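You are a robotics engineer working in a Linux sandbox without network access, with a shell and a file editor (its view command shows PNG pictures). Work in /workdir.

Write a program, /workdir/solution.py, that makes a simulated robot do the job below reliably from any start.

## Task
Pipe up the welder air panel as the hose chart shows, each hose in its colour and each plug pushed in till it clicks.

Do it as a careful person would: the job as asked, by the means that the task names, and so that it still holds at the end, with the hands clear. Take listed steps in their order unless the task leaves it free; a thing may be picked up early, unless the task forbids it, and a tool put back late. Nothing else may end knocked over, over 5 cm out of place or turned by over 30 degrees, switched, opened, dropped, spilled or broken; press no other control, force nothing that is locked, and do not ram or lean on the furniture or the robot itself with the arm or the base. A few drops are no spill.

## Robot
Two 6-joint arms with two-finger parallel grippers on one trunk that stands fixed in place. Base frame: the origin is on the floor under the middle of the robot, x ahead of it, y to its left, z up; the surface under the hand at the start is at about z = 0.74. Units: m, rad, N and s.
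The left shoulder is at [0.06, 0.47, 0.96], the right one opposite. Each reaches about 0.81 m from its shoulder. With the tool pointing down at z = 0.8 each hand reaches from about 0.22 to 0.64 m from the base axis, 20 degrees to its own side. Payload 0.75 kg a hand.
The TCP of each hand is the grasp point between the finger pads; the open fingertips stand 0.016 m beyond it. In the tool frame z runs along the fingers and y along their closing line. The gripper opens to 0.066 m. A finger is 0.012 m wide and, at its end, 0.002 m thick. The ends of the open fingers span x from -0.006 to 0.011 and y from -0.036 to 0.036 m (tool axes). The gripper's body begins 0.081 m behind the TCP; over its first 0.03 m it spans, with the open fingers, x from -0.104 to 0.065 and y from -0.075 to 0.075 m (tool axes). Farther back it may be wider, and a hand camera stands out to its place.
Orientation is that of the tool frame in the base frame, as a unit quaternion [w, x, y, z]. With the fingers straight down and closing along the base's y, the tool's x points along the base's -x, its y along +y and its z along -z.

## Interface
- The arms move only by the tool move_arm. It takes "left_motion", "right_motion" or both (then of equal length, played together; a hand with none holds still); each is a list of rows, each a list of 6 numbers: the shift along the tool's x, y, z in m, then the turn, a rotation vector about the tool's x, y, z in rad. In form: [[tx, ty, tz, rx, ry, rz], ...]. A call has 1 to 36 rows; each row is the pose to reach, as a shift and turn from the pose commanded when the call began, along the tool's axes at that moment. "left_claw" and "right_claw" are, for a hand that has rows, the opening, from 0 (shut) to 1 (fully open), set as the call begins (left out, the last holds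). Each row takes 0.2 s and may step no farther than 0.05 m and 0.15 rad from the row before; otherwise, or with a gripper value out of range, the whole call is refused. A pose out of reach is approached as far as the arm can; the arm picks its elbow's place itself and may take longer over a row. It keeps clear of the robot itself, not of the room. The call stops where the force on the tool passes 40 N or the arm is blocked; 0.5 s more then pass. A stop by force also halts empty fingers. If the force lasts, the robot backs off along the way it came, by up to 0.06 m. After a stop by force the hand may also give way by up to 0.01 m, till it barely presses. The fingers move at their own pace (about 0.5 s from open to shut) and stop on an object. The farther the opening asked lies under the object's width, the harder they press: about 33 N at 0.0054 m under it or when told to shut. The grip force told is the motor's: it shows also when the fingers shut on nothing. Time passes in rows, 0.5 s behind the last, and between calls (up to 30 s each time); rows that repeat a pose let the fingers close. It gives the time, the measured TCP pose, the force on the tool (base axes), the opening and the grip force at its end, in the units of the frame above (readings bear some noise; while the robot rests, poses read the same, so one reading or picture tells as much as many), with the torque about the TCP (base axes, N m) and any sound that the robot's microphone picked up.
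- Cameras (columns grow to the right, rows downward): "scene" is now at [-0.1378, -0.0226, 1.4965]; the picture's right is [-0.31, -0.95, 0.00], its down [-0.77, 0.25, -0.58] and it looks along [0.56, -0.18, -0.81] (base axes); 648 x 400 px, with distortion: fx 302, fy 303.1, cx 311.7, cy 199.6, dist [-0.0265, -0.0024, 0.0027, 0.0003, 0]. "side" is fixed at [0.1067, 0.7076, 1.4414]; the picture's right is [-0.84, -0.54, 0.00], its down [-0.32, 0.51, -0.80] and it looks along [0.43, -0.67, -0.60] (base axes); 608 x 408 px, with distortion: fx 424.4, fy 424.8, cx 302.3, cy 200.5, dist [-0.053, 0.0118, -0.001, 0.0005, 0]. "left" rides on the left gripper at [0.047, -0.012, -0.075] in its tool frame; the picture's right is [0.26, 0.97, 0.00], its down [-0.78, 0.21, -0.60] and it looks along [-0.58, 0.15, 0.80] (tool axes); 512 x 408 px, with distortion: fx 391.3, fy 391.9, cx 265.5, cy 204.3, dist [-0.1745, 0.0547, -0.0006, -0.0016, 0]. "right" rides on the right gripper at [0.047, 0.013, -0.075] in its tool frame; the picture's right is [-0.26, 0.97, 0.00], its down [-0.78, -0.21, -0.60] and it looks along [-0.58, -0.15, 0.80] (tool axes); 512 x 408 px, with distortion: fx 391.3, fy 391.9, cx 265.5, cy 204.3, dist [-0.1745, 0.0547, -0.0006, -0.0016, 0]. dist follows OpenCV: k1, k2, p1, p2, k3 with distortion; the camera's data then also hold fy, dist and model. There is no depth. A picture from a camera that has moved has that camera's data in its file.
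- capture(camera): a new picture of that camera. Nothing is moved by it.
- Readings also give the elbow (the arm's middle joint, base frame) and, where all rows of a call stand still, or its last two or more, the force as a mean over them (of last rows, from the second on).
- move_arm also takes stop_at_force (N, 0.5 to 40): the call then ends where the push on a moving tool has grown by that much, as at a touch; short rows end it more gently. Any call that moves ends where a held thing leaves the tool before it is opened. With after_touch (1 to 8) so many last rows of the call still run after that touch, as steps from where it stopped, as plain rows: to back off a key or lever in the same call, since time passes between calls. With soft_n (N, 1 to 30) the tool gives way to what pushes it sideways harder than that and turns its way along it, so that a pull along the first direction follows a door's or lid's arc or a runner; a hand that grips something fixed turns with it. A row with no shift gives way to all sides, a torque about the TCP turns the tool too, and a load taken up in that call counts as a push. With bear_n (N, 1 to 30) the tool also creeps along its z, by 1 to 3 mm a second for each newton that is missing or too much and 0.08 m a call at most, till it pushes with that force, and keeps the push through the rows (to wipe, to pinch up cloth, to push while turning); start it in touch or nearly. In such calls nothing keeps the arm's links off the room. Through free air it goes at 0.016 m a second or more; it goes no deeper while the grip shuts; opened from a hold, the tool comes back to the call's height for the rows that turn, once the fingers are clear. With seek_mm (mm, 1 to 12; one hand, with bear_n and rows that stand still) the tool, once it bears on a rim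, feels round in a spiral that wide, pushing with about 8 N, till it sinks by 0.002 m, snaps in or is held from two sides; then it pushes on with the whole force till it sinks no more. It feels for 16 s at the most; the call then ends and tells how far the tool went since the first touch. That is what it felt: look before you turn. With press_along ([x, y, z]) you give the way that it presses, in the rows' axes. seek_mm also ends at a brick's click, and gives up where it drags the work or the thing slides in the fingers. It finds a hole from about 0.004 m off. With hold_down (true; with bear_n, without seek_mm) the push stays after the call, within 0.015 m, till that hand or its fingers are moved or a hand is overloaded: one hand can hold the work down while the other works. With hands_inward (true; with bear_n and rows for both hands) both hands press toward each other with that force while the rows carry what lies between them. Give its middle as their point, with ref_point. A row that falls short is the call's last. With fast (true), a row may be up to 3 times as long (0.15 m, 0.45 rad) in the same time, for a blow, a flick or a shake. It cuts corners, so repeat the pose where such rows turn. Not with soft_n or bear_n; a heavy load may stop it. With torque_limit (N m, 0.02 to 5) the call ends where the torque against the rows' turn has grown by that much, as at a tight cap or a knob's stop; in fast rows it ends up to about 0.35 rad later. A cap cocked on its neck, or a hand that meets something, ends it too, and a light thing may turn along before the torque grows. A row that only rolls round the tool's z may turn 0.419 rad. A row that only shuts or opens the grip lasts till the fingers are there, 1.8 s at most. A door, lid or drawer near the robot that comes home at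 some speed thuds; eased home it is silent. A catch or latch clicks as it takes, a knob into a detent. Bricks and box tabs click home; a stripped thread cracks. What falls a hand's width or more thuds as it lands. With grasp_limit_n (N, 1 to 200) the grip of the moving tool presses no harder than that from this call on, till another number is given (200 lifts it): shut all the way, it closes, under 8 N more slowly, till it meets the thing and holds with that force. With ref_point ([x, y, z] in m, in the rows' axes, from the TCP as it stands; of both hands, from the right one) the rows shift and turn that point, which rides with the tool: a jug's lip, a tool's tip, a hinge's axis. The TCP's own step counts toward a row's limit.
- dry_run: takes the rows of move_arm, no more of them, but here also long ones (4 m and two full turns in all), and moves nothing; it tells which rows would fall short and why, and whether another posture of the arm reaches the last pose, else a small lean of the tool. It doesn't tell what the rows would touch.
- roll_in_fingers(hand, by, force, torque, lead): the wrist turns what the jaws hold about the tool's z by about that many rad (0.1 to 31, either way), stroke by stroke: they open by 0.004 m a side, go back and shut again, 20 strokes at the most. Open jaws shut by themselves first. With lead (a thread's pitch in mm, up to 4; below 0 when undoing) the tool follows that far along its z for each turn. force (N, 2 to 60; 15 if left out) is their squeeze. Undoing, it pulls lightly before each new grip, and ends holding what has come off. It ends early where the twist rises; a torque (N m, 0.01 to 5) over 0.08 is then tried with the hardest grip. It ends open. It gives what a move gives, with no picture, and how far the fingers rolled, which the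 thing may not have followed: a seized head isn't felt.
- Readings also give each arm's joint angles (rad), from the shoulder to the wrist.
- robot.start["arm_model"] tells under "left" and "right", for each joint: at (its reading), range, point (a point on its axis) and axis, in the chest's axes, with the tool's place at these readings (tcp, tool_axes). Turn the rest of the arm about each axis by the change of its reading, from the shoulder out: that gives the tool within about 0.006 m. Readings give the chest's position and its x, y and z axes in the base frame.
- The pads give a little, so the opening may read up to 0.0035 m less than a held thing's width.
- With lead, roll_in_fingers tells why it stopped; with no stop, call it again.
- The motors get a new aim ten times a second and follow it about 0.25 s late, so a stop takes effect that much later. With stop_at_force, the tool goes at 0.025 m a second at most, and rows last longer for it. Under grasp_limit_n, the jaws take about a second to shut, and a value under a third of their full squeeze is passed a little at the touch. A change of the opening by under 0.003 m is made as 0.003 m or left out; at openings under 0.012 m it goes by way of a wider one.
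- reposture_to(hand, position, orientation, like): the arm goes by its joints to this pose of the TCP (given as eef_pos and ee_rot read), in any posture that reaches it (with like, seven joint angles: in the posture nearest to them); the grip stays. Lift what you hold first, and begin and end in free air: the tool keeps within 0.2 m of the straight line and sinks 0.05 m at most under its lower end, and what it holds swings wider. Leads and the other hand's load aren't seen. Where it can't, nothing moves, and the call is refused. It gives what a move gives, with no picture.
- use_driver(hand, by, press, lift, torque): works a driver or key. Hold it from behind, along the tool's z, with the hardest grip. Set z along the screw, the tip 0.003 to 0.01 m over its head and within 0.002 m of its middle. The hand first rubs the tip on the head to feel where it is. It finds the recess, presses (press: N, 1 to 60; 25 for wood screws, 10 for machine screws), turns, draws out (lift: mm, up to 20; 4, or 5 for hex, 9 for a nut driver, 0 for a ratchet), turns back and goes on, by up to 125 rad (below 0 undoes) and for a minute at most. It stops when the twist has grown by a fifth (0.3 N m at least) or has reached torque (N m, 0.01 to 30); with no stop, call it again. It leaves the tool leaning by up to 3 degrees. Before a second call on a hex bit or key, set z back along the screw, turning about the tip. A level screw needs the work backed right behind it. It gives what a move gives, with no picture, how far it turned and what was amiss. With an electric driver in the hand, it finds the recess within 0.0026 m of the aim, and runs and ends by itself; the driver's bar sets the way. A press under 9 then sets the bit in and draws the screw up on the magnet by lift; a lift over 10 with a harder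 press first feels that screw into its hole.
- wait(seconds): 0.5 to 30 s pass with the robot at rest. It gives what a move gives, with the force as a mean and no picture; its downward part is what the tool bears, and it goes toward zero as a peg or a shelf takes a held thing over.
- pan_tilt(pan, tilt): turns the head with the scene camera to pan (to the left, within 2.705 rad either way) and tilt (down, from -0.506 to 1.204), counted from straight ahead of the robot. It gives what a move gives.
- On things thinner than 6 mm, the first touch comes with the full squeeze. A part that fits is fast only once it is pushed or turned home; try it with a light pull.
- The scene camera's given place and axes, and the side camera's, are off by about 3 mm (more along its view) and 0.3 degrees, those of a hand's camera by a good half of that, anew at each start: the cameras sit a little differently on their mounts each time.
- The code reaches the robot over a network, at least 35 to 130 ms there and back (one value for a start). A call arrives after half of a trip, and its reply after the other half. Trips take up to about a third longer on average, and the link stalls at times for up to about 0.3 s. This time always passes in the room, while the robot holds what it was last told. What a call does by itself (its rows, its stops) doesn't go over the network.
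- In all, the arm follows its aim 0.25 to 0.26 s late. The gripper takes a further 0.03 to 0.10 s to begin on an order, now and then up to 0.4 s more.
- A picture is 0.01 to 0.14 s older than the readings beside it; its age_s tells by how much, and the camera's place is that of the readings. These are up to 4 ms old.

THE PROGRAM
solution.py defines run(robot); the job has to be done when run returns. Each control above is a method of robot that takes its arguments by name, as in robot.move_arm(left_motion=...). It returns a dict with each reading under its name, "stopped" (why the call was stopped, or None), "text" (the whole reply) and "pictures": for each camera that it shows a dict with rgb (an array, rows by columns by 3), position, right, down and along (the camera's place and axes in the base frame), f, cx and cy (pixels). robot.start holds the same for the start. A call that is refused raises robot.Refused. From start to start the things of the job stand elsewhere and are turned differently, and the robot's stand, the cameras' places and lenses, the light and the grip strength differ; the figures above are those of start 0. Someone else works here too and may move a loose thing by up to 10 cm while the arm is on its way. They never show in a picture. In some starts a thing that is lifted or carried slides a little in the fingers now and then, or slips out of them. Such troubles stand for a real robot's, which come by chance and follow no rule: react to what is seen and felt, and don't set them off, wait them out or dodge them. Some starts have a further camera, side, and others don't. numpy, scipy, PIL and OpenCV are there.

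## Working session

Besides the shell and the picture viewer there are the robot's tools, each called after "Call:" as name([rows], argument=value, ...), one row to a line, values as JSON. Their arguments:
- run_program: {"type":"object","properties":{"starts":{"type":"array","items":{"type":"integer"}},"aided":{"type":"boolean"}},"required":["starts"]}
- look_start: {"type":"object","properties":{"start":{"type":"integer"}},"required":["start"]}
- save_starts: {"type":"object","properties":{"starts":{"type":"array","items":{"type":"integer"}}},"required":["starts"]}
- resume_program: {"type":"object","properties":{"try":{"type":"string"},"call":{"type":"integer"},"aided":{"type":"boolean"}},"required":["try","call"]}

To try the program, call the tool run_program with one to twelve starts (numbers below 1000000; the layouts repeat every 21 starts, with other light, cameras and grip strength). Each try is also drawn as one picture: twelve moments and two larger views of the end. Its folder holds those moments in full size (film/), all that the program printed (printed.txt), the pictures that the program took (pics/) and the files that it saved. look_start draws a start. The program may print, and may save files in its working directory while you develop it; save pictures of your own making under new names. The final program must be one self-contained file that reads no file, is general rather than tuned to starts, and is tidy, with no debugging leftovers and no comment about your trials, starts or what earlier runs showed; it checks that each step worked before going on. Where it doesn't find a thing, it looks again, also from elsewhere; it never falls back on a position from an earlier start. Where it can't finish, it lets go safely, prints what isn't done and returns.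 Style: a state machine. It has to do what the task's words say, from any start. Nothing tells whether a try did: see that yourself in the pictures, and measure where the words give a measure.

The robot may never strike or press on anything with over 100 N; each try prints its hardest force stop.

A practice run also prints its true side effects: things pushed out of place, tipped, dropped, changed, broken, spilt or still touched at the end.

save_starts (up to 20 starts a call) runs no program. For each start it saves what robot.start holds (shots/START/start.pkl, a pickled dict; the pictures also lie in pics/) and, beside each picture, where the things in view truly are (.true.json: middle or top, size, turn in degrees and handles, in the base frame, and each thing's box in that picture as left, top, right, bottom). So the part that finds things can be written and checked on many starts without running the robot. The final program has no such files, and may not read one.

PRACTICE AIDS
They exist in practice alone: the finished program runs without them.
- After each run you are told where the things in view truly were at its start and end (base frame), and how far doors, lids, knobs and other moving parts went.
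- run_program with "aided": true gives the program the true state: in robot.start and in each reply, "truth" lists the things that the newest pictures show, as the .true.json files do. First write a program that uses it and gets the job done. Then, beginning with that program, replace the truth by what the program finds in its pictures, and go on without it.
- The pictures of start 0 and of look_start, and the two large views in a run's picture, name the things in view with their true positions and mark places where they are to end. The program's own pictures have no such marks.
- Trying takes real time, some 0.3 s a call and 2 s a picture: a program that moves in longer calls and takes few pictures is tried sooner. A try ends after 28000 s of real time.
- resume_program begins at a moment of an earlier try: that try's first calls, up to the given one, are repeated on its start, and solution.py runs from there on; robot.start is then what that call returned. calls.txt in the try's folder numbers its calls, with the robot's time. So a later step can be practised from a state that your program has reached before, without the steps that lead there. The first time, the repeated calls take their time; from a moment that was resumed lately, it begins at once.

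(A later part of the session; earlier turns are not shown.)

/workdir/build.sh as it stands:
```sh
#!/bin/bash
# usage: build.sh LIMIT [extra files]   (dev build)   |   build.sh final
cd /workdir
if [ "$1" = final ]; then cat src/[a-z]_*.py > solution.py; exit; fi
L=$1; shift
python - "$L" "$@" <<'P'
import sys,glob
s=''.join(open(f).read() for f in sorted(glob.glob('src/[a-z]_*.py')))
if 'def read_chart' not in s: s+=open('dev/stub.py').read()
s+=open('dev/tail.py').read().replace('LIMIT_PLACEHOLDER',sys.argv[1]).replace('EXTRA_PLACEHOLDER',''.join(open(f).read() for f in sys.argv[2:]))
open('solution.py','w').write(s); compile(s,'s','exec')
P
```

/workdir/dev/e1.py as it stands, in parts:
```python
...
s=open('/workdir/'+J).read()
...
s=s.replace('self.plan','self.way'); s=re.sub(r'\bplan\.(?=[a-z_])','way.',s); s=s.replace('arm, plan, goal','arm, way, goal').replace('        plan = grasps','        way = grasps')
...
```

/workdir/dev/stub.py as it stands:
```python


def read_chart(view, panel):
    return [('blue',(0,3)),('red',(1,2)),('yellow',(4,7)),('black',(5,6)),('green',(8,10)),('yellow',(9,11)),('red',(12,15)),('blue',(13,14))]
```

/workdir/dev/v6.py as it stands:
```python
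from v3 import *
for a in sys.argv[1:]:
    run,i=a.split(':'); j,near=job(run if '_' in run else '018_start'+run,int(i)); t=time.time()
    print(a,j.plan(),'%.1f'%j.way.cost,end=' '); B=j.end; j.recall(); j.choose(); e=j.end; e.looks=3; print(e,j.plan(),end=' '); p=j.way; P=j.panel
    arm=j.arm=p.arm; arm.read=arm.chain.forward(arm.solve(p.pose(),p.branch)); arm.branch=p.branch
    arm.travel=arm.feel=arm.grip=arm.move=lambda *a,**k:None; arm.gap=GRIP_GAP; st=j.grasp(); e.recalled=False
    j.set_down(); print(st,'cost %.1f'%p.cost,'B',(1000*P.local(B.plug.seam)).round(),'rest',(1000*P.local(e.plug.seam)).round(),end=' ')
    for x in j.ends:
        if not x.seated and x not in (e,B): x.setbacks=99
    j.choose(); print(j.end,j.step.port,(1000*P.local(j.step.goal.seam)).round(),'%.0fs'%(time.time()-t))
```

```bash
cd /workdir/dev && python v6.py 67:241 75:739 2>&1 | tail
```

```text
  File "/workdir/dev/_core.py", line 1996, in set_down
    self.let_go()
    ~~~~~~~~~~~^^
  File "/workdir/dev/_core.py", line 1744, in let_go
    arm.jump(arm.joints)
    ~~~~~~~~^^^^^^^^^^^^
  File "/workdir/dev/_core.py", line 911, in jump
    reply = self.robot.reposture_to(hand=self.hand, position=aim[:3, 3].tolist(), orientation=[w, x, y, z],
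            ^^^^^^^^^^^^^^^^^^^^^^^
AttributeError: 'Fake' object has no attribute 'reposture_to'
```

```bash
cd /workdir/dev && sed -i 's/arm.travel=arm.feel=/arm.jump=arm.travel=arm.feel=/' v6.py && python v6.py 67:241 75:739 2>&1 | tail; cd .. && ./build.sh 24 && rm -rf src_020 && cp -r src src_020
```

```text
67:241 State.RECALL 32.4 blue plug for port 4 State.APPROACH State.UNPLUG cost 0.8 B [-37. 194. -42.] rest [-100.  123.  -42.] blue plug for port 4 None [-140.   48.  -42.] 5s
75:739 State.RECALL 55.7 blue plug for port 14 State.APPROACH State.UNPLUG cost 1.3 B [ -25. -252.  -43.] rest [-130. -215.  -42.] blue plug for port 14 None [-140. -408.  -42.] 5s
```

Call:
run_program(starts=[90,91,92,93,94,95,96,97,98,99,100,101])

```text
start 90: the program ran to its end; ended at 1088 s after 796 calls; force stops 10, the hardest at 40 N; side effects: none; picture: runs/020_start90/film.png
truly, at the start (base frame, m): blue air hose middle [0.324, 0.179, 0.744]; blue hose plug middle [0.435, 0.201, 0.748], turned -91.0 degrees; blue hose plug middle [0.435, 0.153, 0.748], turned -91.0 degrees; red air hose middle [0.283, 0.332, 0.744]; red hose plug middle [0.396, 0.32, 0.748], turned -108.0 degrees; red hose plug middle [0.381, 0.275, 0.748], turned -108.0 degrees; yellow air hose middle [0.397, 0.081, 0.744]; yellow hose plug middle [0.508, 0.104, 0.748], turned -91.0 degrees; yellow hose plug middle [0.507, 0.056, 0.748], turned -91.0 degrees; black air hose middle [0.388, -0.097, 0.744]; black hose plug middle [0.501, -0.082, 0.748], turned -95.0 degrees; black hose plug middle [0.497, -0.13, 0.748], turned -95.0 degrees; green air hose middle [0.302, 0.002, 0.744]; green hose plug middle [0.415, 0.002, 0.748], turned -102.0 degrees; green hose plug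 middle [0.405, -0.045, 0.748], turned -102.0 degrees; yellow air hose middle [0.307, -0.292, 0.747]
truly, at the end (base frame, m): blue air hose middle [0.443, 0.231, 0.781]; blue hose plug middle [0.539, 0.163, 0.79], turned -91.0 degrees; blue hose plug middle [0.538, 0.301, 0.79], turned -89.0 degrees; red air hose middle [0.43, 0.23, 0.77]; red hose plug middle [0.538, 0.259, 0.79], turned -90.0 degrees; red hose plug middle [0.539, 0.205, 0.79], turned -90.0 degrees; yellow air hose middle [0.447, 0.044, 0.783]; yellow hose plug middle [0.538, -0.029, 0.79], turned -90.0 degrees; yellow hose plug middle [0.539, 0.121, 0.79], turned -89.0 degrees; black air hose middle [0.429, 0.039, 0.77]; black hose plug middle [0.537, 0.067, 0.79], turned -90.0 degrees; black hose plug middle [0.537, 0.013, 0.79], turned -90.0 degrees; green air hose middle [0.43, -0.12, 0.781]; green hose plug middle [0.539, -0.167, 0.79], turned 91.0 degrees; green hose plug middle [0.539, -0.071, 0.79], turned 91.0 degrees; yellow air hose middle [0.43, -0.168, 0.784]
ALL seated 16 setbacks 8 clock 1088 real 4431

start 91: the program ran to its end; ended at 1116 s after 769 calls; force stops 1, the hardest at 40 N; side effects: none; picture: runs/020_start91/film.png
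truly, at the start (base frame, m): blue air hose middle [0.273, 0.274, 0.744]; blue hose plug middle [0.373, 0.327, 0.748], turned -74.0 degrees; blue hose plug middle [0.386, 0.281, 0.748], turned -74.0 degrees; red air hose middle [0.382, 0.425, 0.744]; red hose plug middle [0.493, 0.401, 0.748], turned -114.0 degrees; red hose plug middle [0.473, 0.357, 0.748], turned -114.0 degrees; yellow air hose middle [0.401, 0.172, 0.744]; yellow hose plug middle [0.512, 0.197, 0.748], turned -90.0 degrees; yellow hose plug middle [0.512, 0.149, 0.748], turned -90.0 degrees; black air hose middle [0.363, -0.006, 0.744]; black hose plug middle [0.474, 0.016, 0.748], turned -91.0 degrees; black hose plug middle [0.473, -0.032, 0.748], turned -91.0 degrees; green air hose middle [0.315, 0.095, 0.744]; green hose plug middle [0.423, 0.128, 0.748], turned -85.0 degrees; green hose plug middle [0.427, 0.08, 0.748], turned -85.0 degrees; yellow air hose middle [0.333, -0.206, 0.744]
truly, at the end (base frame, m): blue air hose middle [0.442, 0.333, 0.777]; blue hose plug middle [0.539, 0.263, 0.79], turned -91.0 degrees; blue hose plug middle [0.538, 0.401, 0.79], turned -89.0 degrees; red air hose middle [0.429, 0.323, 0.776]; red hose plug middle [0.537, 0.359, 0.79], turned -90.0 degrees; red hose plug middle [0.539, 0.305, 0.79], turned -90.0 degrees; yellow air hose middle [0.435, 0.146, 0.774]; yellow hose plug middle [0.539, 0.221, 0.79], turned -89.0 degrees; yellow hose plug middle [0.539, 0.071, 0.79], turned -91.0 degrees; black air hose middle [0.433, 0.143, 0.777]; black hose plug middle [0.538, 0.113, 0.79], turned -91.0 degrees; black hose plug middle [0.538, 0.167, 0.79], turned -90.0 degrees; green air hose middle [0.435, -0.018, 0.775]; green hose plug middle [0.537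, -0.066, 0.79], turned -92.0 degrees; green hose plug middle [0.538, 0.029, 0.79], turned -89.0 degrees; yellow air hose middle [0.44, -0.064, 0.778]
ALL seated 16 setbacks 6 clock 1116 real 4437

start 92: the program ran to its end; ended at 1165 s after 849 calls; force stops 1, the hardest at 40 N; side effects: none; picture: runs/020_start92/film.png
truly, at the start (base frame, m): blue air hose middle [0.382, 0.161, 0.744]; blue hose plug middle [0.496, 0.162, 0.748], turned -102.0 degrees; blue hose plug middle [0.486, 0.115, 0.748], turned -102.0 degrees; red air hose middle [0.363, 0.281, 0.744]; red hose plug middle [0.467, 0.327, 0.748], turned -78.0 degrees; red hose plug middle [0.477, 0.28, 0.748], turned -78.0 degrees; yellow air hose middle [0.278, 0.004, 0.747]; yellow hose plug middle [0.382, 0.051, 0.749], turned -77.0 degrees; yellow hose plug middle [0.39, 0.004, 0.748], turned -79.0 degrees; black air hose middle [0.383, -0.116, 0.744]; black hose plug middle [0.496, -0.127, 0.748], turned -108.0 degrees; black hose plug middle [0.481, -0.172, 0.748], turned -108.0 degrees; green air hose middle [0.383, 0.006, 0.744]; green hose plug middle [0.497, 0.007, 0.748], turned -103.0 degrees; green hose plug middle [0.487, -0.04, 0.748], turned -102.0 degrees; yellow air hose middle [0.272, -0.395, 0.744]
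truly, at the end (base frame, m): blue air hose middle [0.442, 0.181, 0.781]; blue hose plug middle [0.539, 0.113, 0.79], turned -91.0 degrees; blue hose plug middle [0.538, 0.25, 0.79], turned -89.0 degrees; red air hose middle [0.43, 0.18, 0.77]; red hose plug middle [0.538, 0.209, 0.79], turned -90.0 degrees; red hose plug middle [0.539, 0.155, 0.79], turned -90.0 degrees; yellow air hose middle [0.446, -0.005, 0.784]; yellow hose plug middle [0.538, -0.078, 0.79], turned -92.0 degrees; yellow hose plug middle [0.538, 0.07, 0.79], turned -89.0 degrees; black air hose middle [0.43, -0.009, 0.768]; black hose plug middle [0.538, 0.017, 0.79], turned -90.0 degrees; black hose plug middle [0.538, -0.037, 0.789], turned -90.0 degrees; green air hose middle [0.43, -0.168, 0.773]; green hose plug middle [0.539, -0.121, 0.79], turned -90.0 degrees; green hose plug middle [0.538, -0.217, 0.79], turned -90.0 degrees; yellow air hose middle [0.44, -0.217, 0.78]
ALL seated 16 setbacks 8 clock 1164 real 4849

start 93: the program ran to its end; ended at 1251 s after 935 calls; force stops 14, the hardest at 54 N; side effects: none; picture: runs/020_start93/film.png
truly, at the start (base frame, m): blue air hose middle [0.311, 0.125, 0.744]; blue hose plug middle [0.422, 0.153, 0.748], turned -88.0 degrees; blue hose plug middle [0.423, 0.105, 0.748], turned -88.0 degrees; red air hose middle [0.274, 0.29, 0.744]; red hose plug middle [0.387, 0.278, 0.748], turned -108.0 degrees; red hose plug middle [0.372, 0.233, 0.748], turned -108.0 degrees; yellow air hose middle [0.365, 0.009, 0.748]; yellow hose plug middle [0.461, 0.061, 0.748], turned -71.0 degrees; yellow hose plug middle [0.471, 0.043, 0.748], turned -66.0 degrees; black air hose middle [0.329, -0.082, 0.744]; black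 hose plug middle [0.436, -0.128, 0.748], turned -125.0 degrees; black hose plug middle [0.398, -0.169, 0.748], turned -127.0 degrees; green air hose middle [0.338, 0.021, 0.753]; green hose plug middle [0.437, -0.02, 0.75], turned 77.0 degrees; green hose plug middle [0.426, -0.043, 0.749], turned 46.0 degrees; yellow air hose middle [0.38, -0.383, 0.744]
truly, at the end (base frame, m): blue air hose middle [0.442, 0.182, 0.781]; blue hose plug middle [0.538, 0.113, 0.79], turned -91.0 degrees; blue hose plug middle [0.539, 0.25, 0.79], turned -89.0 degrees; red air hose middle [0.431, 0.18, 0.77]; red hose plug middle [0.539, 0.209, 0.79], turned -90.0 degrees; red hose plug middle [0.539, 0.155, 0.79], turned -90.0 degrees; yellow air hose middle [0.446, -0.003, 0.78]; yellow hose plug middle [0.538, -0.078, 0.79], turned -92.0 degrees; yellow hose plug middle [0.538, 0.07, 0.79], turned -89.0 degrees; black air hose middle [0.429, -0.018, 0.775]; black hose plug middle [0.538, 0.017, 0.79], turned -89.0 degrees; black hose plug middle [0.538, -0.037, 0.789], turned -90.0 degrees; green air hose middle [0.437, -0.168, 0.779]; green hose plug middle [0.537, -0.217, 0.79], turned -90.0 degrees; green hose plug middle [0.539, -0.121, 0.79], turned -90.0 degrees; yellow air hose middle [0.431, -0.217, 0.773]
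ALL seated 16 setbacks 12 clock 1251 real 4924

start 94: the program ran to its end; ended at 2107 s after 1429 calls; force stops 1, the hardest at 40 N; side effects: none; picture: runs/020_start94/film.png
truly, at the start (base frame, m): blue air hose middle [0.312, 0.276, 0.749]; blue hose plug middle [0.419, 0.293, 0.749], turned 106.0 degrees; blue hose plug middle [0.414, 0.238, 0.748], turned 64.0 degrees; red air hose middle [0.268, 0.319, 0.744]; red hose plug middle [0.369, 0.367, 0.748], turned -77.0 degrees; red hose plug middle [0.382, 0.321, 0.748], turned -77.0 degrees; yellow air hose middle [0.34, 0.202, 0.744]; yellow hose plug middle [0.448, 0.169, 0.748], turned -120.0 degrees; yellow hose plug middle [0.424, 0.127, 0.748], turned -118.0 degrees; black air hose middle [0.392, -0.045, 0.744]; black hose plug middle [0.503, -0.025, 0.748], turned -92.0 degrees; black hose plug middle [0.501, -0.073, 0.748], turned -92.0 degrees; green air hose middle [0.349, 0.031, 0.744]; green hose plug middle [0.453, 0.077, 0.748], turned -78.0 degrees; green hose plug middle [0.463, 0.03, 0.748], turned -78.0 degrees; yellow air hose middle [0.319, -0.185, 0.752]
truly, at the end (base frame, m): blue air hose middle [0.53, 0.54, 0.747]; blue hose plug middle [0.572, 0.411, 0.748], turned 32.0 degrees; blue hose plug middle [0.663, 0.568, 0.748], turned 88.0 degrees; red air hose middle [0.429, 0.282, 0.775]; red hose plug middle [0.538, 0.309, 0.79], turned -90.0 degrees; red hose plug middle [0.539, 0.255, 0.79], turned -90.0 degrees; yellow air hose middle [0.448, 0.102, 0.787]; yellow hose plug middle [0.539, 0.171, 0.79], turned 91.0 degrees; yellow hose plug middle [0.539, 0.021, 0.79], turned 90.0 degrees; black air hose middle [0.428, 0.087, 0.78];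 black hose plug middle [0.538, 0.117, 0.79], turned -90.0 degrees; black hose plug middle [0.539, 0.063, 0.79], turned -91.0 degrees; green air hose middle [0.43, -0.07, 0.773]; green hose plug middle [0.538, -0.021, 0.79], turned -89.0 degrees; green hose plug middle [0.539, -0.117, 0.79], turned -90.0 degrees; yellow air hose middle [0.44, -0.117, 0.784]
NOT seated 14 setbacks 47 clock 2107 real 7559

start 95: the program ran to its end; ended at 1040 s after 718 calls; force stops 3, the hardest at 40 N; side effects: none; picture: runs/020_start95/film.png
truly, at the start (base frame, m): blue air hose middle [0.286, 0.197, 0.744]; blue hose plug middle [0.378, 0.264, 0.748], turned -66.0 degrees; blue hose plug middle [0.397, 0.22, 0.748], turned -66.0 degrees; red air hose middle [0.299, 0.345, 0.744]; red hose plug middle [0.41, 0.366, 0.748], turned -91.0 degrees; red hose plug middle [0.409, 0.318, 0.748], turned -91.0 degrees; yellow air hose middle [0.398, 0.201, 0.752]; yellow hose plug middle [0.503, 0.162, 0.748], turned -123.0 degrees; yellow hose plug middle [0.476, 0.122, 0.748], turned -123.0 degrees; black air hose middle [0.316, -0.028, 0.744]; black hose plug middle [0.431, -0.021, 0.748], turned -98.0 degrees; black hose plug middle [0.421, -0.068, 0.748], turned -98.0 degrees; green air hose middle [0.285, 0.049, 0.744]; green hose plug middle [0.394, 0.078, 0.748], turned -87.0 degrees; green hose plug middle [0.398, 0.03, 0.748], turned -89.0 degrees; yellow air hose middle [0.359, -0.28, 0.744]
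truly, at the end (base frame, m): blue air hose middle [0.442, 0.283, 0.777]; blue hose plug middle [0.538, 0.213, 0.79], turned -91.0 degrees; blue hose plug middle [0.539, 0.35, 0.79], turned -89.0 degrees; red air hose middle [0.43, 0.272, 0.776]; red hose plug middle [0.539, 0.309, 0.79], turned -89.0 degrees; red hose plug middle [0.539, 0.255, 0.79], turned -90.0 degrees; yellow air hose middle [0.448, 0.104, 0.785]; yellow hose plug middle [0.538, 0.021, 0.79], turned -92.0 degrees; yellow hose plug middle [0.539, 0.17, 0.79], turned -89.0 degrees; black air hose middle [0.43, 0.077, 0.777]; black hose plug middle [0.539, 0.117, 0.79], turned -90.0 degrees; black hose plug middle [0.539, 0.063, 0.79], turned -90.0 degrees; green air hose middle [0.431, -0.068, 0.772]; green hose plug middle [0.538, -0.021, 0.79], turned -90.0 degrees; green hose plug middle [0.539, -0.117, 0.79], turned -90.0 degrees; yellow air hose middle [0.441, -0.115, 0.78]
ALL seated 16 setbacks 4 clock 1040 real 4178

start 96: the program ran to its end; ended at 2126 s after 1424 calls; force stops 3, the hardest at 40 N; side effects: none; picture: runs/020_start96/film.png
truly, at the start (base frame, m): blue air hose middle [0.259, 0.105, 0.745]; blue hose plug middle [0.359, 0.162, 0.748], turned -74.0 degrees; blue hose plug middle [0.374, 0.099, 0.748], turned -81.0 degrees; red air hose middle [0.359, 0.263, 0.744]; red hose plug middle [0.47, 0.288, 0.748], turned -89.0 degrees; red hose plug middle [0.471, 0.24, 0.748], turned -89.0 degrees; yellow air hose middle [0.386, 0.097, 0.744]; yellow hose plug middle [0.498, 0.081, 0.748], turned -111.0 degrees; yellow hose plug middle [0.481, 0.036, 0.748], turned -111.0 degrees; black air hose middle [0.296, -0.185, 0.744]; black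 hose plug middle [0.39, -0.122, 0.748], turned -68.0 degrees; black hose plug middle [0.408, -0.166, 0.748], turned -68.0 degrees; green air hose middle [0.374, -0.085, 0.744]; green hose plug middle [0.481, -0.078, 0.748], turned -88.0 degrees; green hose plug middle [0.483, -0.126, 0.748], turned -89.0 degrees; yellow air hose middle [0.293, -0.345, 0.744]
truly, at the end (base frame, m): blue air hose middle [0.432, 0.183, 0.784]; blue hose plug middle [0.539, 0.113, 0.79], turned 89.0 degrees; blue hose plug middle [0.539, 0.251, 0.79], turned 90.0 degrees; red air hose middle [0.429, 0.182, 0.773]; red hose plug middle [0.539, 0.209, 0.79], turned -90.0 degrees; red hose plug middle [0.537, 0.155, 0.79], turned -90.0 degrees; yellow air hose middle [0.445, -0.003, 0.782]; yellow hose plug middle [0.537, -0.078, 0.79], turned -92.0 degrees; yellow hose plug middle [0.538, 0.07, 0.79], turned -89.0 degrees; black air hose middle [0.429, -0.02, 0.779]; black hose plug middle [0.539, -0.037, 0.789], turned 90.0 degrees; black hose plug middle [0.539, 0.017, 0.79], turned 90.0 degrees; green air hose middle [0.434, -0.155, 0.771]; green hose plug middle [0.539, -0.121, 0.79], turned -89.0 degrees; green hose plug middle [0.538, -0.217, 0.79], turned -90.0 degrees; yellow air hose middle [0.441, -0.214, 0.779]
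NOT seated 14 setbacks 47 clock 2126 real 6781

start 97: the program ran to its end; ended at 871 s after 607 calls; force stops 1, the hardest at 40 N; side effects: none; picture: runs/020_start97/film.png
truly, at the start (base frame, m): blue air hose middle [0.374, 0.169, 0.744]; blue hose plug middle [0.487, 0.175, 0.748], turned -99.0 degrees; blue hose plug middle [0.48, 0.128, 0.748], turned -99.0 degrees; red air hose middle [0.344, 0.274, 0.744]; red hose plug middle [0.452, 0.309, 0.748], turned -85.0 degrees; red hose plug middle [0.457, 0.261, 0.748], turned -85.0 degrees; yellow air hose middle [0.348, 0.043, 0.744]; yellow hose plug middle [0.457, 0.072, 0.748], turned -87.0 degrees; yellow hose plug middle [0.46, 0.025, 0.748], turned -87.0 degrees; black air hose middle [0.394, -0.144, 0.744]; black hose plug middle [0.507, -0.129, 0.748], turned -95.0 degrees; black hose plug middle [0.503, -0.177, 0.748], turned -95.0 degrees; green air hose middle [0.288, -0.055, 0.744]; green hose plug middle [0.394, -0.015, 0.748], turned -82.0 degrees; green hose plug middle [0.401, -0.063, 0.748], turned -82.0 degrees; yellow air hose middle [0.328, -0.372, 0.744]
truly, at the end (base frame, m): blue air hose middle [0.442, 0.182, 0.78]; blue hose plug middle [0.538, 0.113, 0.79], turned -91.0 degrees; blue hose plug middle [0.539, 0.251, 0.79], turned -89.0 degrees; red air hose middle [0.43, 0.18, 0.769]; red hose plug middle [0.538, 0.209, 0.79], turned -90.0 degrees; red hose plug middle [0.539, 0.155, 0.79], turned -90.0 degrees; yellow air hose middle [0.446, -0.004, 0.788]; yellow hose plug middle [0.537, -0.078, 0.79], turned -92.0 degrees; yellow hose plug middle [0.539, 0.07, 0.79], turned -89.0 degrees; black air hose middle [0.43, -0.008, 0.771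]; black hose plug middle [0.538, -0.037, 0.789], turned 89.0 degrees; black hose plug middle [0.538, 0.017, 0.79], turned 90.0 degrees; green air hose middle [0.438, -0.169, 0.778]; green hose plug middle [0.539, -0.217, 0.79], turned -90.0 degrees; green hose plug middle [0.539, -0.121, 0.79], turned -89.0 degrees; yellow air hose middle [0.431, -0.218, 0.772]
ALL seated 16 setbacks 0 clock 870 real 3740

start 98: the program ran to its end; ended at 1417 s after 991 calls; force stops 2, the hardest at 40 N; side effects: none; picture: runs/020_start98/film.png
truly, at the start (base frame, m): blue air hose middle [0.335, 0.166, 0.744]; blue hose plug middle [0.449, 0.18, 0.748], turned -94.0 degrees; blue hose plug middle [0.443, 0.133, 0.748], turned -95.0 degrees; red air hose middle [0.365, 0.256, 0.744]; red hose plug middle [0.456, 0.322, 0.748], turned -67.0 degrees; red hose plug middle [0.477, 0.278, 0.748], turned -66.0 degrees; yellow air hose middle [0.3, 0.079, 0.747]; yellow hose plug middle [0.415, 0.061, 0.748], turned -110.0 degrees; yellow hose plug middle [0.389, 0.012, 0.748], turned -114.0 degrees; black air hose middle [0.288, -0.146, 0.747]; black hose plug middle [0.399, -0.126, 0.748], turned -92.0 degrees; black hose plug middle [0.398, -0.174, 0.748], turned -94.0 degrees; green air hose middle [0.382, 0.024, 0.744]; green hose plug middle [0.494, 0.042, 0.748], turned -94.0 degrees; green hose plug middle [0.492, -0.006, 0.748], turned -93.0 degrees; yellow air hose middle [0.386, -0.382, 0.744]
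truly, at the end (base frame, m): blue air hose middle [0.442, 0.182, 0.78]; blue hose plug middle [0.539, 0.113, 0.79], turned -90.0 degrees; blue hose plug middle [0.539, 0.251, 0.79], turned -89.0 degrees; red air hose middle [0.43, 0.171, 0.779]; red hose plug middle [0.539, 0.155, 0.79], turned 90.0 degrees; red hose plug middle [0.539, 0.209, 0.79], turned 90.0 degrees; yellow air hose middle [0.447, -0.004, 0.784]; yellow hose plug middle [0.539, -0.078, 0.79], turned -92.0 degrees; yellow hose plug middle [0.539, 0.071, 0.79], turned -89.0 degrees; black air hose middle [0.43, -0.01, 0.768]; black hose plug middle [0.538, 0.017, 0.79], turned -90.0 degrees; black hose plug middle [0.539, -0.037, 0.789], turned -90.0 degrees; green air hose middle [0.43, -0.168, 0.776]; green hose plug middle [0.538, -0.217, 0.79], turned 90.0 degrees; green hose plug middle [0.539, -0.121, 0.79], turned 90.0 degrees; yellow air hose middle [0.439, -0.216, 0.782]
ALL seated 16 setbacks 10 clock 1417 real 6053

start 99: the program ran to its end; ended at 921 s after 678 calls; force stops 1, the hardest at 40 N; side effects: none; picture: runs/020_start99/film.png
truly, at the start (base frame, m): blue air hose middle [0.34, 0.217, 0.744]; blue hose plug middle [0.441, 0.267, 0.748], turned -77.0 degrees; blue hose plug middle [0.455, 0.222, 0.748], turned -76.0 degrees; red air hose middle [0.387, 0.337, 0.744]; red hose plug middle [0.481, 0.4, 0.748], turned -68.0 degrees; red hose plug middle [0.499, 0.356, 0.748], turned -68.0 degrees; yellow air hose middle [0.332, 0.133, 0.744]; yellow hose plug middle [0.44, 0.173, 0.748], turned -81.0 degrees; yellow hose plug middle [0.443, 0.125, 0.748], turned -81.0 degrees; black air hose middle [0.341, -0.082, 0.747]; black hose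 plug middle [0.449, -0.055, 0.748], turned 111.0 degrees; black hose plug middle [0.446, -0.093, 0.75], turned 74.0 degrees; green air hose middle [0.356, -0.003, 0.744]; green hose plug middle [0.449, 0.057, 0.748], turned -72.0 degrees; green hose plug middle [0.471, 0.013, 0.748], turned -70.0 degrees; yellow air hose middle [0.38, -0.296, 0.744]
truly, at the end (base frame, m): blue air hose middle [0.443, 0.281, 0.781]; blue hose plug middle [0.539, 0.213, 0.79], turned -91.0 degrees; blue hose plug middle [0.539, 0.351, 0.79], turned -89.0 degrees; red air hose middle [0.43, 0.281, 0.769]; red hose plug middle [0.538, 0.309, 0.79], turned -90.0 degrees; red hose plug middle [0.538, 0.255, 0.79], turned -90.0 degrees; yellow air hose middle [0.446, 0.096, 0.781]; yellow hose plug middle [0.539, 0.022, 0.79], turned -92.0 degrees; yellow hose plug middle [0.538, 0.171, 0.79], turned -89.0 degrees; black air hose middle [0.43, 0.079, 0.777]; black hose plug middle [0.539, 0.063, 0.79], turned 90.0 degrees; black hose plug middle [0.538, 0.117, 0.79], turned 90.0 degrees; green air hose middle [0.439, -0.069, 0.773]; green hose plug middle [0.539, -0.021, 0.79], turned 91.0 degrees; green hose plug middle [0.539, -0.117, 0.79], turned 90.0 degrees; yellow air hose middle [0.44, -0.115, 0.784]
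ALL seated 16 setbacks 2 clock 921 real 4361

start 100: the program ran to its end; ended at 1204 s after 822 calls; force stops 1, the hardest at 45 N; side effects: none; picture: runs/020_start100/film.png
truly, at the start (base frame, m): blue air hose middle [0.322, 0.262, 0.744]; blue hose plug middle [0.421, 0.314, 0.748], turned -71.0 degrees; blue hose plug middle [0.437, 0.269, 0.748], turned -71.0 degrees; red air hose middle [0.335, 0.497, 0.744]; red hose plug middle [0.445, 0.469, 0.748], turned -117.0 degrees; red hose plug middle [0.423, 0.426, 0.748], turned -117.0 degrees; yellow air hose middle [0.255, 0.207, 0.747]; yellow hose plug middle [0.36, 0.239, 0.75], turned 113.0 degrees; yellow hose plug middle [0.362, 0.214, 0.748], turned 88.0 degrees; black air hose middle [0.289, 0.01, 0.744]; black hose plug middle [0.402, 0.021, 0.748], turned -97.0 degrees; black hose plug middle [0.397, -0.027, 0.748], turned -97.0 degrees; green air hose middle [0.324, 0.095, 0.744]; green hose plug middle [0.431, 0.132, 0.748], turned -82.0 degrees; green hose plug middle [0.437, 0.085, 0.748], turned -84.0 degrees; yellow air hose middle [0.26, -0.209, 0.744]
truly, at the end (base frame, m): blue air hose middle [0.392, 0.332, 0.784]; blue hose plug middle [0.488, 0.401, 0.79], turned 90.0 degrees; blue hose plug middle [0.489, 0.263, 0.79], turned 89.0 degrees; red air hose middle [0.379, 0.332, 0.775]; red hose plug middle [0.488, 0.359, 0.79], turned -89.0 degrees; red hose plug middle [0.488, 0.305, 0.79], turned -90.0 degrees; yellow air hose middle [0.398, 0.145, 0.786]; yellow hose plug middle [0.489, 0.221, 0.79], turned 91.0 degrees; yellow hose plug middle [0.489, 0.071, 0.79], turned 89.0 degrees; black air hose middle [0.379, 0.142, 0.774]; black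 hose plug middle [0.488, 0.167, 0.79], turned -90.0 degrees; black hose plug middle [0.489, 0.113, 0.79], turned -91.0 degrees; green air hose middle [0.381, -0.019, 0.771]; green hose plug middle [0.488, 0.029, 0.79], turned -89.0 degrees; green hose plug middle [0.488, -0.067, 0.79], turned -89.0 degrees; yellow air hose middle [0.391, -0.065, 0.778]
ALL seated 16 setbacks 9 clock 1204 real 4725

start 101: the program ran to its end; ended at 998 s after 702 calls; force stops 6, the hardest at 41 N; side effects: none; picture: runs/020_start101/film.png
truly, at the start (base frame, m): blue air hose middle [0.38, 0.124, 0.744]; blue hose plug middle [0.477, 0.172, 0.748], turned -65.0 degrees; blue hose plug middle [0.497, 0.129, 0.748], turned -65.0 degrees; red air hose middle [0.342, 0.255, 0.744]; red hose plug middle [0.455, 0.266, 0.748], turned -97.0 degrees; red hose plug middle [0.449, 0.218, 0.748], turned -97.0 degrees; yellow air hose middle [0.29, 0.068, 0.744]; yellow hose plug middle [0.403, 0.078, 0.748], turned -97.0 degrees; yellow hose plug middle [0.397, 0.031, 0.748], turned -97.0 degrees; black air hose middle [0.285, -0.107, 0.744]; black hose plug middle [0.398, -0.121, 0.748], turned -110.0 degrees; black hose plug middle [0.382, -0.166, 0.748], turned -109.0 degrees; green air hose middle [0.395, -0.012, 0.744]; green hose plug middle [0.501, 0.029, 0.748], turned -81.0 degrees; green hose plug middle [0.509, -0.018, 0.748], turned -81.0 degrees; yellow air hose middle [0.322, -0.336, 0.744]
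truly, at the end (base frame, m): blue air hose middle [0.443, 0.178, 0.782]; blue hose plug middle [0.538, 0.113, 0.79], turned -90.0 degrees; blue hose plug middle [0.539, 0.251, 0.79], turned -89.0 degrees; red air hose middle [0.43, 0.18, 0.771]; red hose plug middle [0.538, 0.209, 0.79], turned -90.0 degrees; red hose plug middle [0.539, 0.155, 0.79], turned -90.0 degrees; yellow air hose middle [0.434, -0.004, 0.773]; yellow hose plug middle [0.538, 0.07, 0.79], turned -89.0 degrees; yellow hose plug middle [0.538, -0.079, 0.79], turned -91.0 degrees; black air hose middle [0.429, -0.008, 0.781]; black hose plug middle [0.539, -0.037, 0.79], turned 88.0 degrees; black hose plug middle [0.539, 0.017, 0.79], turned 90.0 degrees; green air hose middle [0.437, -0.17, 0.778]; green hose plug middle [0.539, -0.217, 0.79], turned -91.0 degrees; green hose plug middle [0.539, -0.121, 0.79], turned -89.0 degrees; yellow air hose middle [0.432, -0.218, 0.774]
ALL seated 16 setbacks 6 clock 998 real 4026
```

```bash
cd /workdir/dev; cat > t.sh <<'E'
#!/bin/bash
python tr.py "$@" | sed 's/\]o0/]/; s/ \[[0-9]* [a-z]* [-0-9.]* s[0-9.]*\]//g' | cut -c1-150
E
chmod +x t.sh; ./t.sh 020_start94 | awk 'NR<=75'
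```

```text
blue0 t=56 #21 l 0.00 c0.0 at [-130 294 8]/15/6 s0.99 leash 97 >[-140 448 8] g4.3
red12 t=93 #40 r 0.00 c0.0 at [-129 -169 7]/35/2 s0.99 leash 103 >[-140 -488 8] g4.3
black5 t=139 #61 l 0.25 c1.3 at [-44 -25 7]/-1/0 s0.96 leash 109 >[-140 168 8] g5.0
yellow4 t=173 #79 l 0.00 c0.2 at [-121 132 7]/-26/0 s0.97 leash 115 >[-140 248 8] g5.0
green10 t=214 #99 r 0.65 c0.2 at [-84 31 7]/13/1 s0.95 >[-71 13 8] g14.8 {0.5,0.7>18.1 f41/14!}
green8 t=251 #130 r 0.65 r0.06 c0.8 at [-26 -79 7]/-14/0 s0.93 g14.8 {-0.2,-0.1>16.4 f41/14!}
yellow9 t=302 #165 r 0.00 c0.0 at [-183 -97 9]/67/11 s0.95 leash 97 >[-140 -312 8] g4.7
yellow11 t=330 #181 r 0.55 r-0.12 c1.8 at [-139 -283 8]/6/1 s0.95 >[-56 -281 8]o1 g14.8 {0.4,0.0>16.9 f32/13!}
 RECALL yellow9 t=363 #211
yellow11 t=376 #215 r 0.55 c0.0 at [-11 -171 50]/-0/0 s0.90 RECALLED g14.8 {?,?>-1.8 f22/-5 pop}
 SET_DOWN yellow11 t=385 #225
yellow11 t=398 #232 r 0.00 c0.0 at [-118 -135 7]/-8/1 s0.98 leash 103 >[-140 -312 8] g4.3
yellow11 t=429 #250 r b-1 0.75 c2.5 at [-146 -247 8]/22/1 s0.93 >[-40 -261 8]o1 g14.8 {-0.7,0.4>17.5 f32/12!}
yellow9 t=465 #280 r 0.55 r0.06 c0.4 at [-81 -301 8]/-49/-0 s0.97 g14.8 {1.0,-0.5>16.0 f32/16!}
blue13 t=506 #314 r b-1 0.85 c3.5 at [-66 -359 8]/18/-0 s0.83 >[-55 -365 7] g14.4 {-0.3,0.3>15.4 f32/12!}
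blue14 t=544 #344 r 0.65 r-0.06 c1.4 at [-44 -415 8]/-23/1 s0.94 g14.8 {-0.1,0.5>17.1 f24/13!}
red15 t=577 #372 r 0.00 c0.1 at [-142 -280 7]/28/-4 s0.99 leash 91 >[-140 -472 7] g4.0
 !t=609 #390 plan: there is no room for the fingers
red15 t=621 #394 r b-1 0.75 c4.3 at [-135 -446 8]/3/1 s0.90 >[-55 -461 7]o1 g14.8 {0.2,-0.5>14.2 f24/14!}
red12 t=656 #423 r 0.55 c0.3 at [-124 -503 8]/-62/0 s0.95 g14.8 {-0.1,-0.4>16.5 f24/14!}
black6 t=695 #452 l 0.55 o21 c4.4 at [-154 245 7]/10/1 s0.74 >[-71 193 7] g14.4 {1.1,0.5>17.6 f32/17 STOP!}
black5 t=731 #481 l 0.55 r-0.06 o21 c2.4 at [-136 261 6]/71/2 s0.79 g14.8 {-1.0,0.3>17.4 f41/13!}
yellow7 t=777 #515 l 0.25 k-0.4 o22 c11.2 at [-36 174 7]/29/1 s0.98 leash 73 >[-140 248 7] g0.0
 !t=777 #515 grasp: the fingers closed to 0.0 mm
 !t=791 #528 plan: there is no room for the fingers x3
yellow4 t=820 #539 l 0.25 k-0.4 o22 c15.8 at [-21 132 8]/30/0 s0.95 leash 85 >[-140 272 7] g4.7
yellow4 t=848 #556 l 0.65 r0.06 c1.0 at [-139 245 7]/-7/-0 s0.96 >[-71 301 7]o1 g14.8 {-0.4,-0.0>16.4 f32/15!}
yellow7 t=882 #587 l 0.65 c0.5 at [-85 368 8]/60/1 s0.97 g14.4 {1.2,-0.8>15.7 f24/16!}
red2 t=918 #616 l 0.55 r0.06 c0.6 at [-164 309 6]/9/2 s0.98 >[-40 345 7] g14.8 {-1.6,0.1>16.4 f24/14!}
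red1 t=950 #645 l 0.55 c1.0 at [-149 395 6]/70/2 s0.99 g14.8 {-0.5,0.1>15.5 f24/13!}
 !t=982 #673 plan: there is no room for the fingers
blue0 t=997 #679 l b-1 0.65 r-0.12 o21 c15.3 at [-139 469 7]/-21/-5 s0.84 >[-48 451 7]o1 g4.3
 !t=997 #679 grasp: the fingers closed to 4.3 mm
blue0 t=1020 #692 l 0.25 c13.0 at [-109 475 8]/-14/-3 s0.86 >[-55 461 7]o1 g14.8 {0.4,-0.6>16.3 f24/16!}
 RECALL blue3 t=1052 #722
blue0 t=1062 #726 l 0.55 r0.24 c1.5 at [-11 351 50]/-0/1 s0.85 RECALLED g14.8 {?,?>5.4 f22/-8 pop}
 SET_DOWN blue0 t=1072 #736
blue0 t=1085 #743 l 0.00 c0.3 at [-127 360 7]/3/-0 s0.98 leash 79 >[-140 448 7] g4.0
 !t=1117 #785 find: the plug was not found x3
 !t=1214 #827 plan: there is no room for the fingers
 !t=1214 #847 find: the plug was not found x30
```

View /workdir/runs/020_start94/film.png

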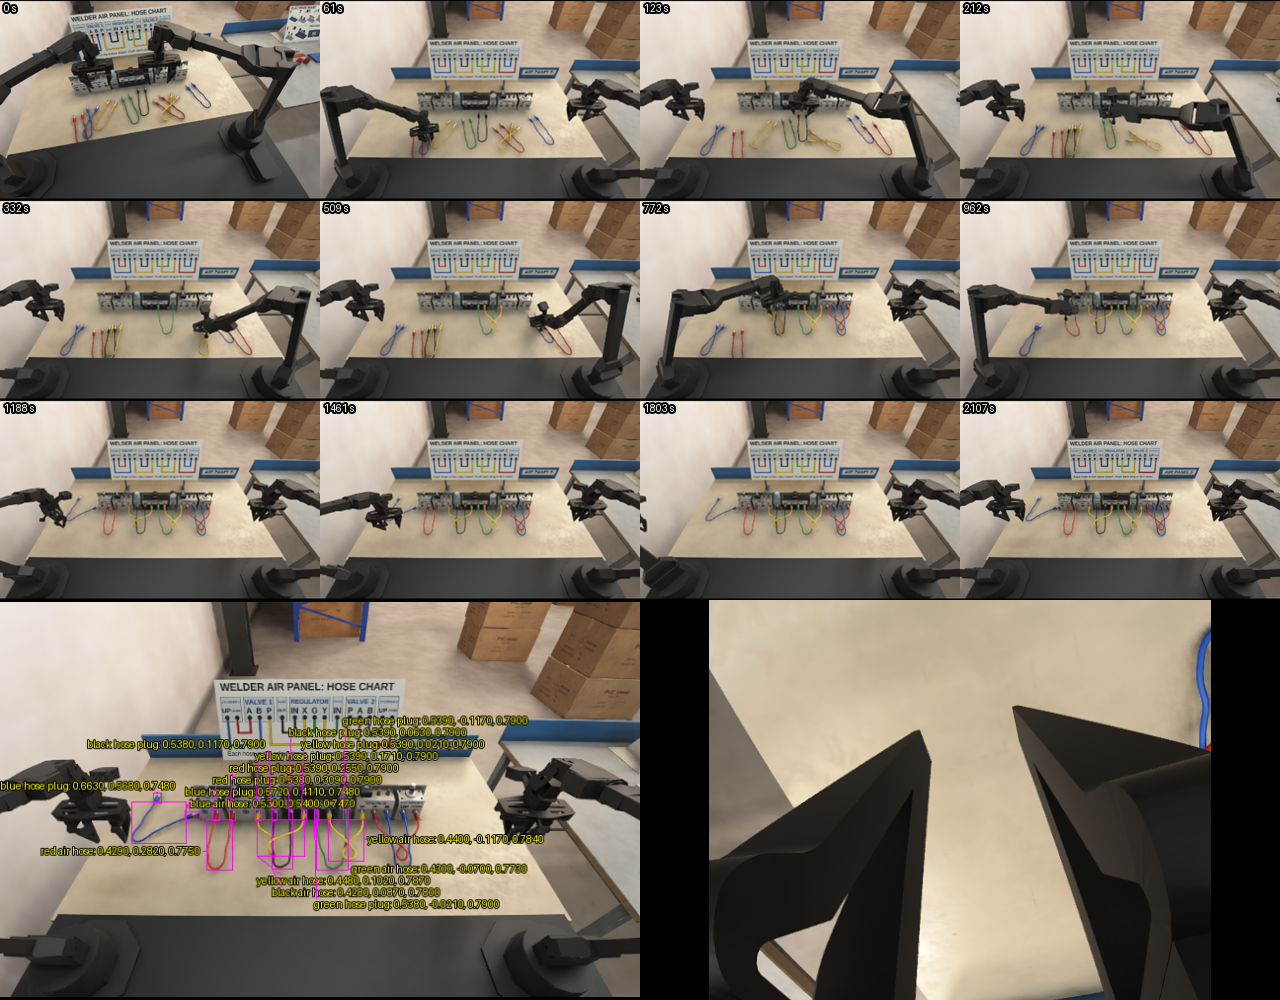

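```bash
cd /workdir/dev && grep -n -A42 'SET_DOWN blue0 t=1072' ../runs/020_start94/trace.txt | cut -c1-170; ./t.sh 020_start96 | awk 'NR<=75'
```

```text
1260:SET_DOWN blue0 t=1072 #736 
1261-    move l [404 358 761] err [0.3 0.8 1.5] F [-6 2 5] gap 14.8 q [0.45 0.39 2.42 -2.26 0.26 2.61]
1262-    grip gap 24.5 force 0.1
1263-    move l [366 359 880] err [-1.2 -0.8 -1.0] F [-0 1 -5] gap 24.5 q [0.52 -0.12 2.50 -0.80 0.36 1.15]
1264-    laid [-130 356 7]/-0/0 s0.00
1265-CHOOSE  t=1079 #739 
1266-FIND blue0 t=1079 #739 
1267-    move l [300 347 912] err [0.1 1.6 -1.0] F [-7 2 -2] gap 65.9 q [0.48 -0.15 2.26 -0.03 1.01 0.34]
1268-  #741 look rings [0, 3] 
1269-       3 blue [-120 337 7]/13/4 s1.00  
1270-      *0 blue [-127 360 7]/4/2 s0.98  
1271-CHOOSE  t=1081 #741 
1272-PLAN blue0 t=1081 #741 
1273-APPROACH blue0 t=1081 #741 
1274-    move l [335 360 798] err [2.6 0.1 2.1] F [2 -1 4] gap 27.0 q [0.39 0.21 2.30 -0.03 0.61 0.30]
1275-  #743 look rings [] 
1276-       3 blue [-120 337 7]/12/3 s0.74  
1277-      *0 blue [-127 360 7]/3/-0 s0.98  
1278-GRASP blue0 t=1085 #743 l b1 tilt 0.00 roll 0.00 skew 0.0 open 27 cost 0.3 at [-127 360 7]/3/-0 s0.98 leash 79 land [-140 448 7]/-0/0 s0.00 over 0
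1279-    move l [335 360 773] err [0.9 -1.4 1.4] F [3 -1 4] gap 27.0 q [0.40 0.29 2.31 -0.04 0.52 0.31]
1280-    feel err [-0.3 -1.2 0.4] z 766.6 F [3 -1 4]
1281-    feel err [-2.1 0.9 -0.3] z 761.9 F [-1 0 3]
1282-    feel err [-2.9 1.9 -1.9] z 757.8 F [-5 3 4]
1283-    feel err [-0.8 1.0 -1.0] z 756.7 F [-6 3 4]
1284-    feel err [-0.3 0.0 0.9] z 756.6 F [-6 4 10]
1285-    grip gap 4.0 force 33.4
1286-RELAY blue0 t=1093 #751 
1287-    move l [392 394 1028] err [-1.4 -0.7 -1.8] F [-7 2 -5] gap 4.0 q [0.24 -0.05 1.74 -0.03 1.44 0.20]
1288-    move l [322 474 763] err [2.7 0.1 1.9] F [3 -1 4] gap 4.0 q [-0.00 0.26 2.43 -0.03 0.42 -0.04]
1289-    grip gap 24.1 force 0.1
1290-    move l [323 474 880] err [-1.5 0.3 -1.8] F [-1 -1 -6] gap 24.1 q [-0.00 -0.11 2.35 -0.03 0.87 -0.04]
1291-FIND blue0 t=1103 #755 
1292-    move l [292 455 912] err [-0.2 0.7 -0.5] F [8 -1 -1] gap 65.5 q [0.08 -0.28 2.39 -0.03 1.01 0.04]
1293-  #757 look rings [0] 
1294-       3 blue [-98 427 7]/-0/2 s0.97  
1295-      *0 blue [-106 504 7]/11/1 s0.96  
1296-CHOOSE  t=1104 #757 
1297-FIND blue0 t=1104 #757 
1298-    move l [333 409 911] err [-1.9 1.8 -1.1] F [-7 2 -2] gap 65.5 q [0.23 -0.12 2.24 -0.03 1.00 0.18]
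1299-  #759 look rings [0] 
1300-      *0 blue [-78 430 7]/-4/1 s0.97  
1301-       3 blue [-84 517 7]/12/1 s0.95  
1302-CHOOSE  t=1107 #759 

red12 t=64 #22 r 0.00 c0.0 at [-79 -122 7]/-27/-0 s0.79 leash 97 >[-140 -488 8] g4.6
blue0 t=114 #42 l 0.00 c0.0 at [-192 260 6]/16/2 s0.99 leash 97 >[-140 488 8] g4.5
blue13 t=151 #61 r 0.00 c0.0 at [-52 -278 7]/4/1 s1.04 leash 97 >[-140 -368 8] g4.2 <#70   heard: thud | stopped in row 5 (right hand): the held thing
yellow4 t=193 #81 l 0.00 c0.0 at [-53 181 6]/-22/0 s0.97 leash 97 >[-140 248 8] g4.6
black6 t=230 #100 r 0.00 c0.0 at [-141 -65 8]/22/2 s0.86 leash 97 >[-140 152 8] g4.9
green10 t=265 #118 r 0.55 c0.3 at [-64 -26 7]/4/1 s0.96 >[-47 -17 8] g14.7 {0.2,-0.2>16.5 f41/13}
green10 t=302 #149 r 0.65 r-0.24 c0.6 at [-12 -118 50]/1/-1 s0.81 g14.8 <#157   heard:!> {?,?>16.6 f27/7}
green8 t=320 #164 r 0.65 r-0.12 k-0.2 o32 c2.9 at [-31 -2 8]/31/0 s1.00 g15.0 {-0.0,-0.8>17.5 f41/14! STOP}
black6 t=360 #196 r 0.55 c0.3 at [-133 121 8]/18/1 s0.72 >[-32 143 8] g14.7 {-0.4,-0.4>17.6 f32/17!}
black5 t=401 #228 l 0.65 r-0.06 c1.3 at [-52 209 7]/38/2 s0.83 g15.0 {-0.8,0.6>17.5 f41/17!}
yellow4 t=442 #260 l 0.55 c0.0 at [-134 220 7]/0/1 s1.00 >[-32 251 8]o1 g14.7 {0.7,-0.8>15.0 f24/16!}
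yellow7 t=482 #292 l 0.75 k-0.2 o32 c9.9 at [-82 288 7]/46/0 s0.91 g15.0 {-0.1,-0.3>0.5 f6/19} {0.1,0.3>14.2 f41/17 STOP STOP!}
red2 t=536 #338 l 0.65 r0.06 c0.5 at [-79 341 7]/3/0 s0.96 >[-48 355 8] g14.8 {-0.2,-0.1>16.0 f24/13!}
red1 t=569 #367 l 0.55 r-0.12 c1.3 at [-54 358 7]/33/2 s1.03 g14.8 {-0.3,0.3>16.6 f32/14!}
blue0 t=610 #398 l 0.55 r-0.06 c1.0 at [-189 420 7]/-58/2 s0.91 >[-63 471 8]o1 g14.6 {-1.7,0.3>16.7 f24/14!}
blue3 t=645 #426 l 0.55 c0.0 at [-79 448 8]/67/-12 s0.99 g14.8 {0.8,-0.4>17.4 f41/14}
blue3 t=685 #458 l 0.55 c0.0 at [-15 214 49]/-1/0 s0.80 g14.8 {?,?>17.6 f48/6!}
yellow11 t=713 #476 r 0.55 r-0.06 k-0.2 o32 c2.5 at [-131 -230 8]/6/1 s1.01 >[-63 -291 8]o1 g15.0 {-0.5,-0.5>17.5 f41/17!}
yellow9 t=752 #508 r 0.55 c0.1 at [-148 -335 8]/-73/-3 s0.96 g14.6 {0.3,-0.1>17.9 f32/15!}
blue13 t=791 #540 r b-1 0.85 c4.0 at [-21 -290 8]/19/2 s0.87 >[-40 -345 8] g14.8 {0.4,-0.0>16.6 f32/13!}
blue14 t=829 #571 r 0.55 r-0.06 c3.8 at [-52 -340 7]/-24/0 s0.93 g14.8 {0.1,0.2>15.8 f24/12!}
 !t=859 #599 plan: there is no room for the fingers x3
red12 t=876 #607 r 0.00 c0.2 at [-180 -615 8]/-101/-2 s1.01 leash 115 >[-140 -488 8] g4.6
red12 t=912 #627 r 0.00 c0.1 at [-149 -405 7]/64/2 s0.82 leash 85 >[-140 -448 8] g0.0
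 !t=912 #627 grasp: the fingers closed to 0.0 mm
red15 t=942 #652 r 0.25 c1.4 at [-280 -318 9]/117/1 s1.02 leash 115 >[-140 -472 8] <#655   right hand out of reach, approached as far as the arm can: 
 !t=942 #652 grasp: the fingers were held up
 !t=948 #652 recover: the hand did not arrive
red12 t=964 #666 r 0.25 c1.8 at [-280 -318 8]/117/-1 s0.96 leash 97 >[-140 -448 8] g4.3
 !t=972 #666 relay: the pose is out of reach
 SET_DOWN red12 t=978 #676
red15 t=1020 #697 r 0.55 r0.06 c3.3 at [-149 -637 8]/-110/0 s0.90 >[-28 -411 8]o1 g0.0
 !t=1020 #697 grasp: the fingers closed to 0.0 mm
red15 t=1042 #712 r 0.35 c3.2 at [-35 -558 8]/-85/0 s1.02 >[-28 -411 8]o1 g0.0
 !t=1042 #712 grasp: the fingers closed to 0.0 mm
 !t=1053 #742 find: the plug was not found x35
```

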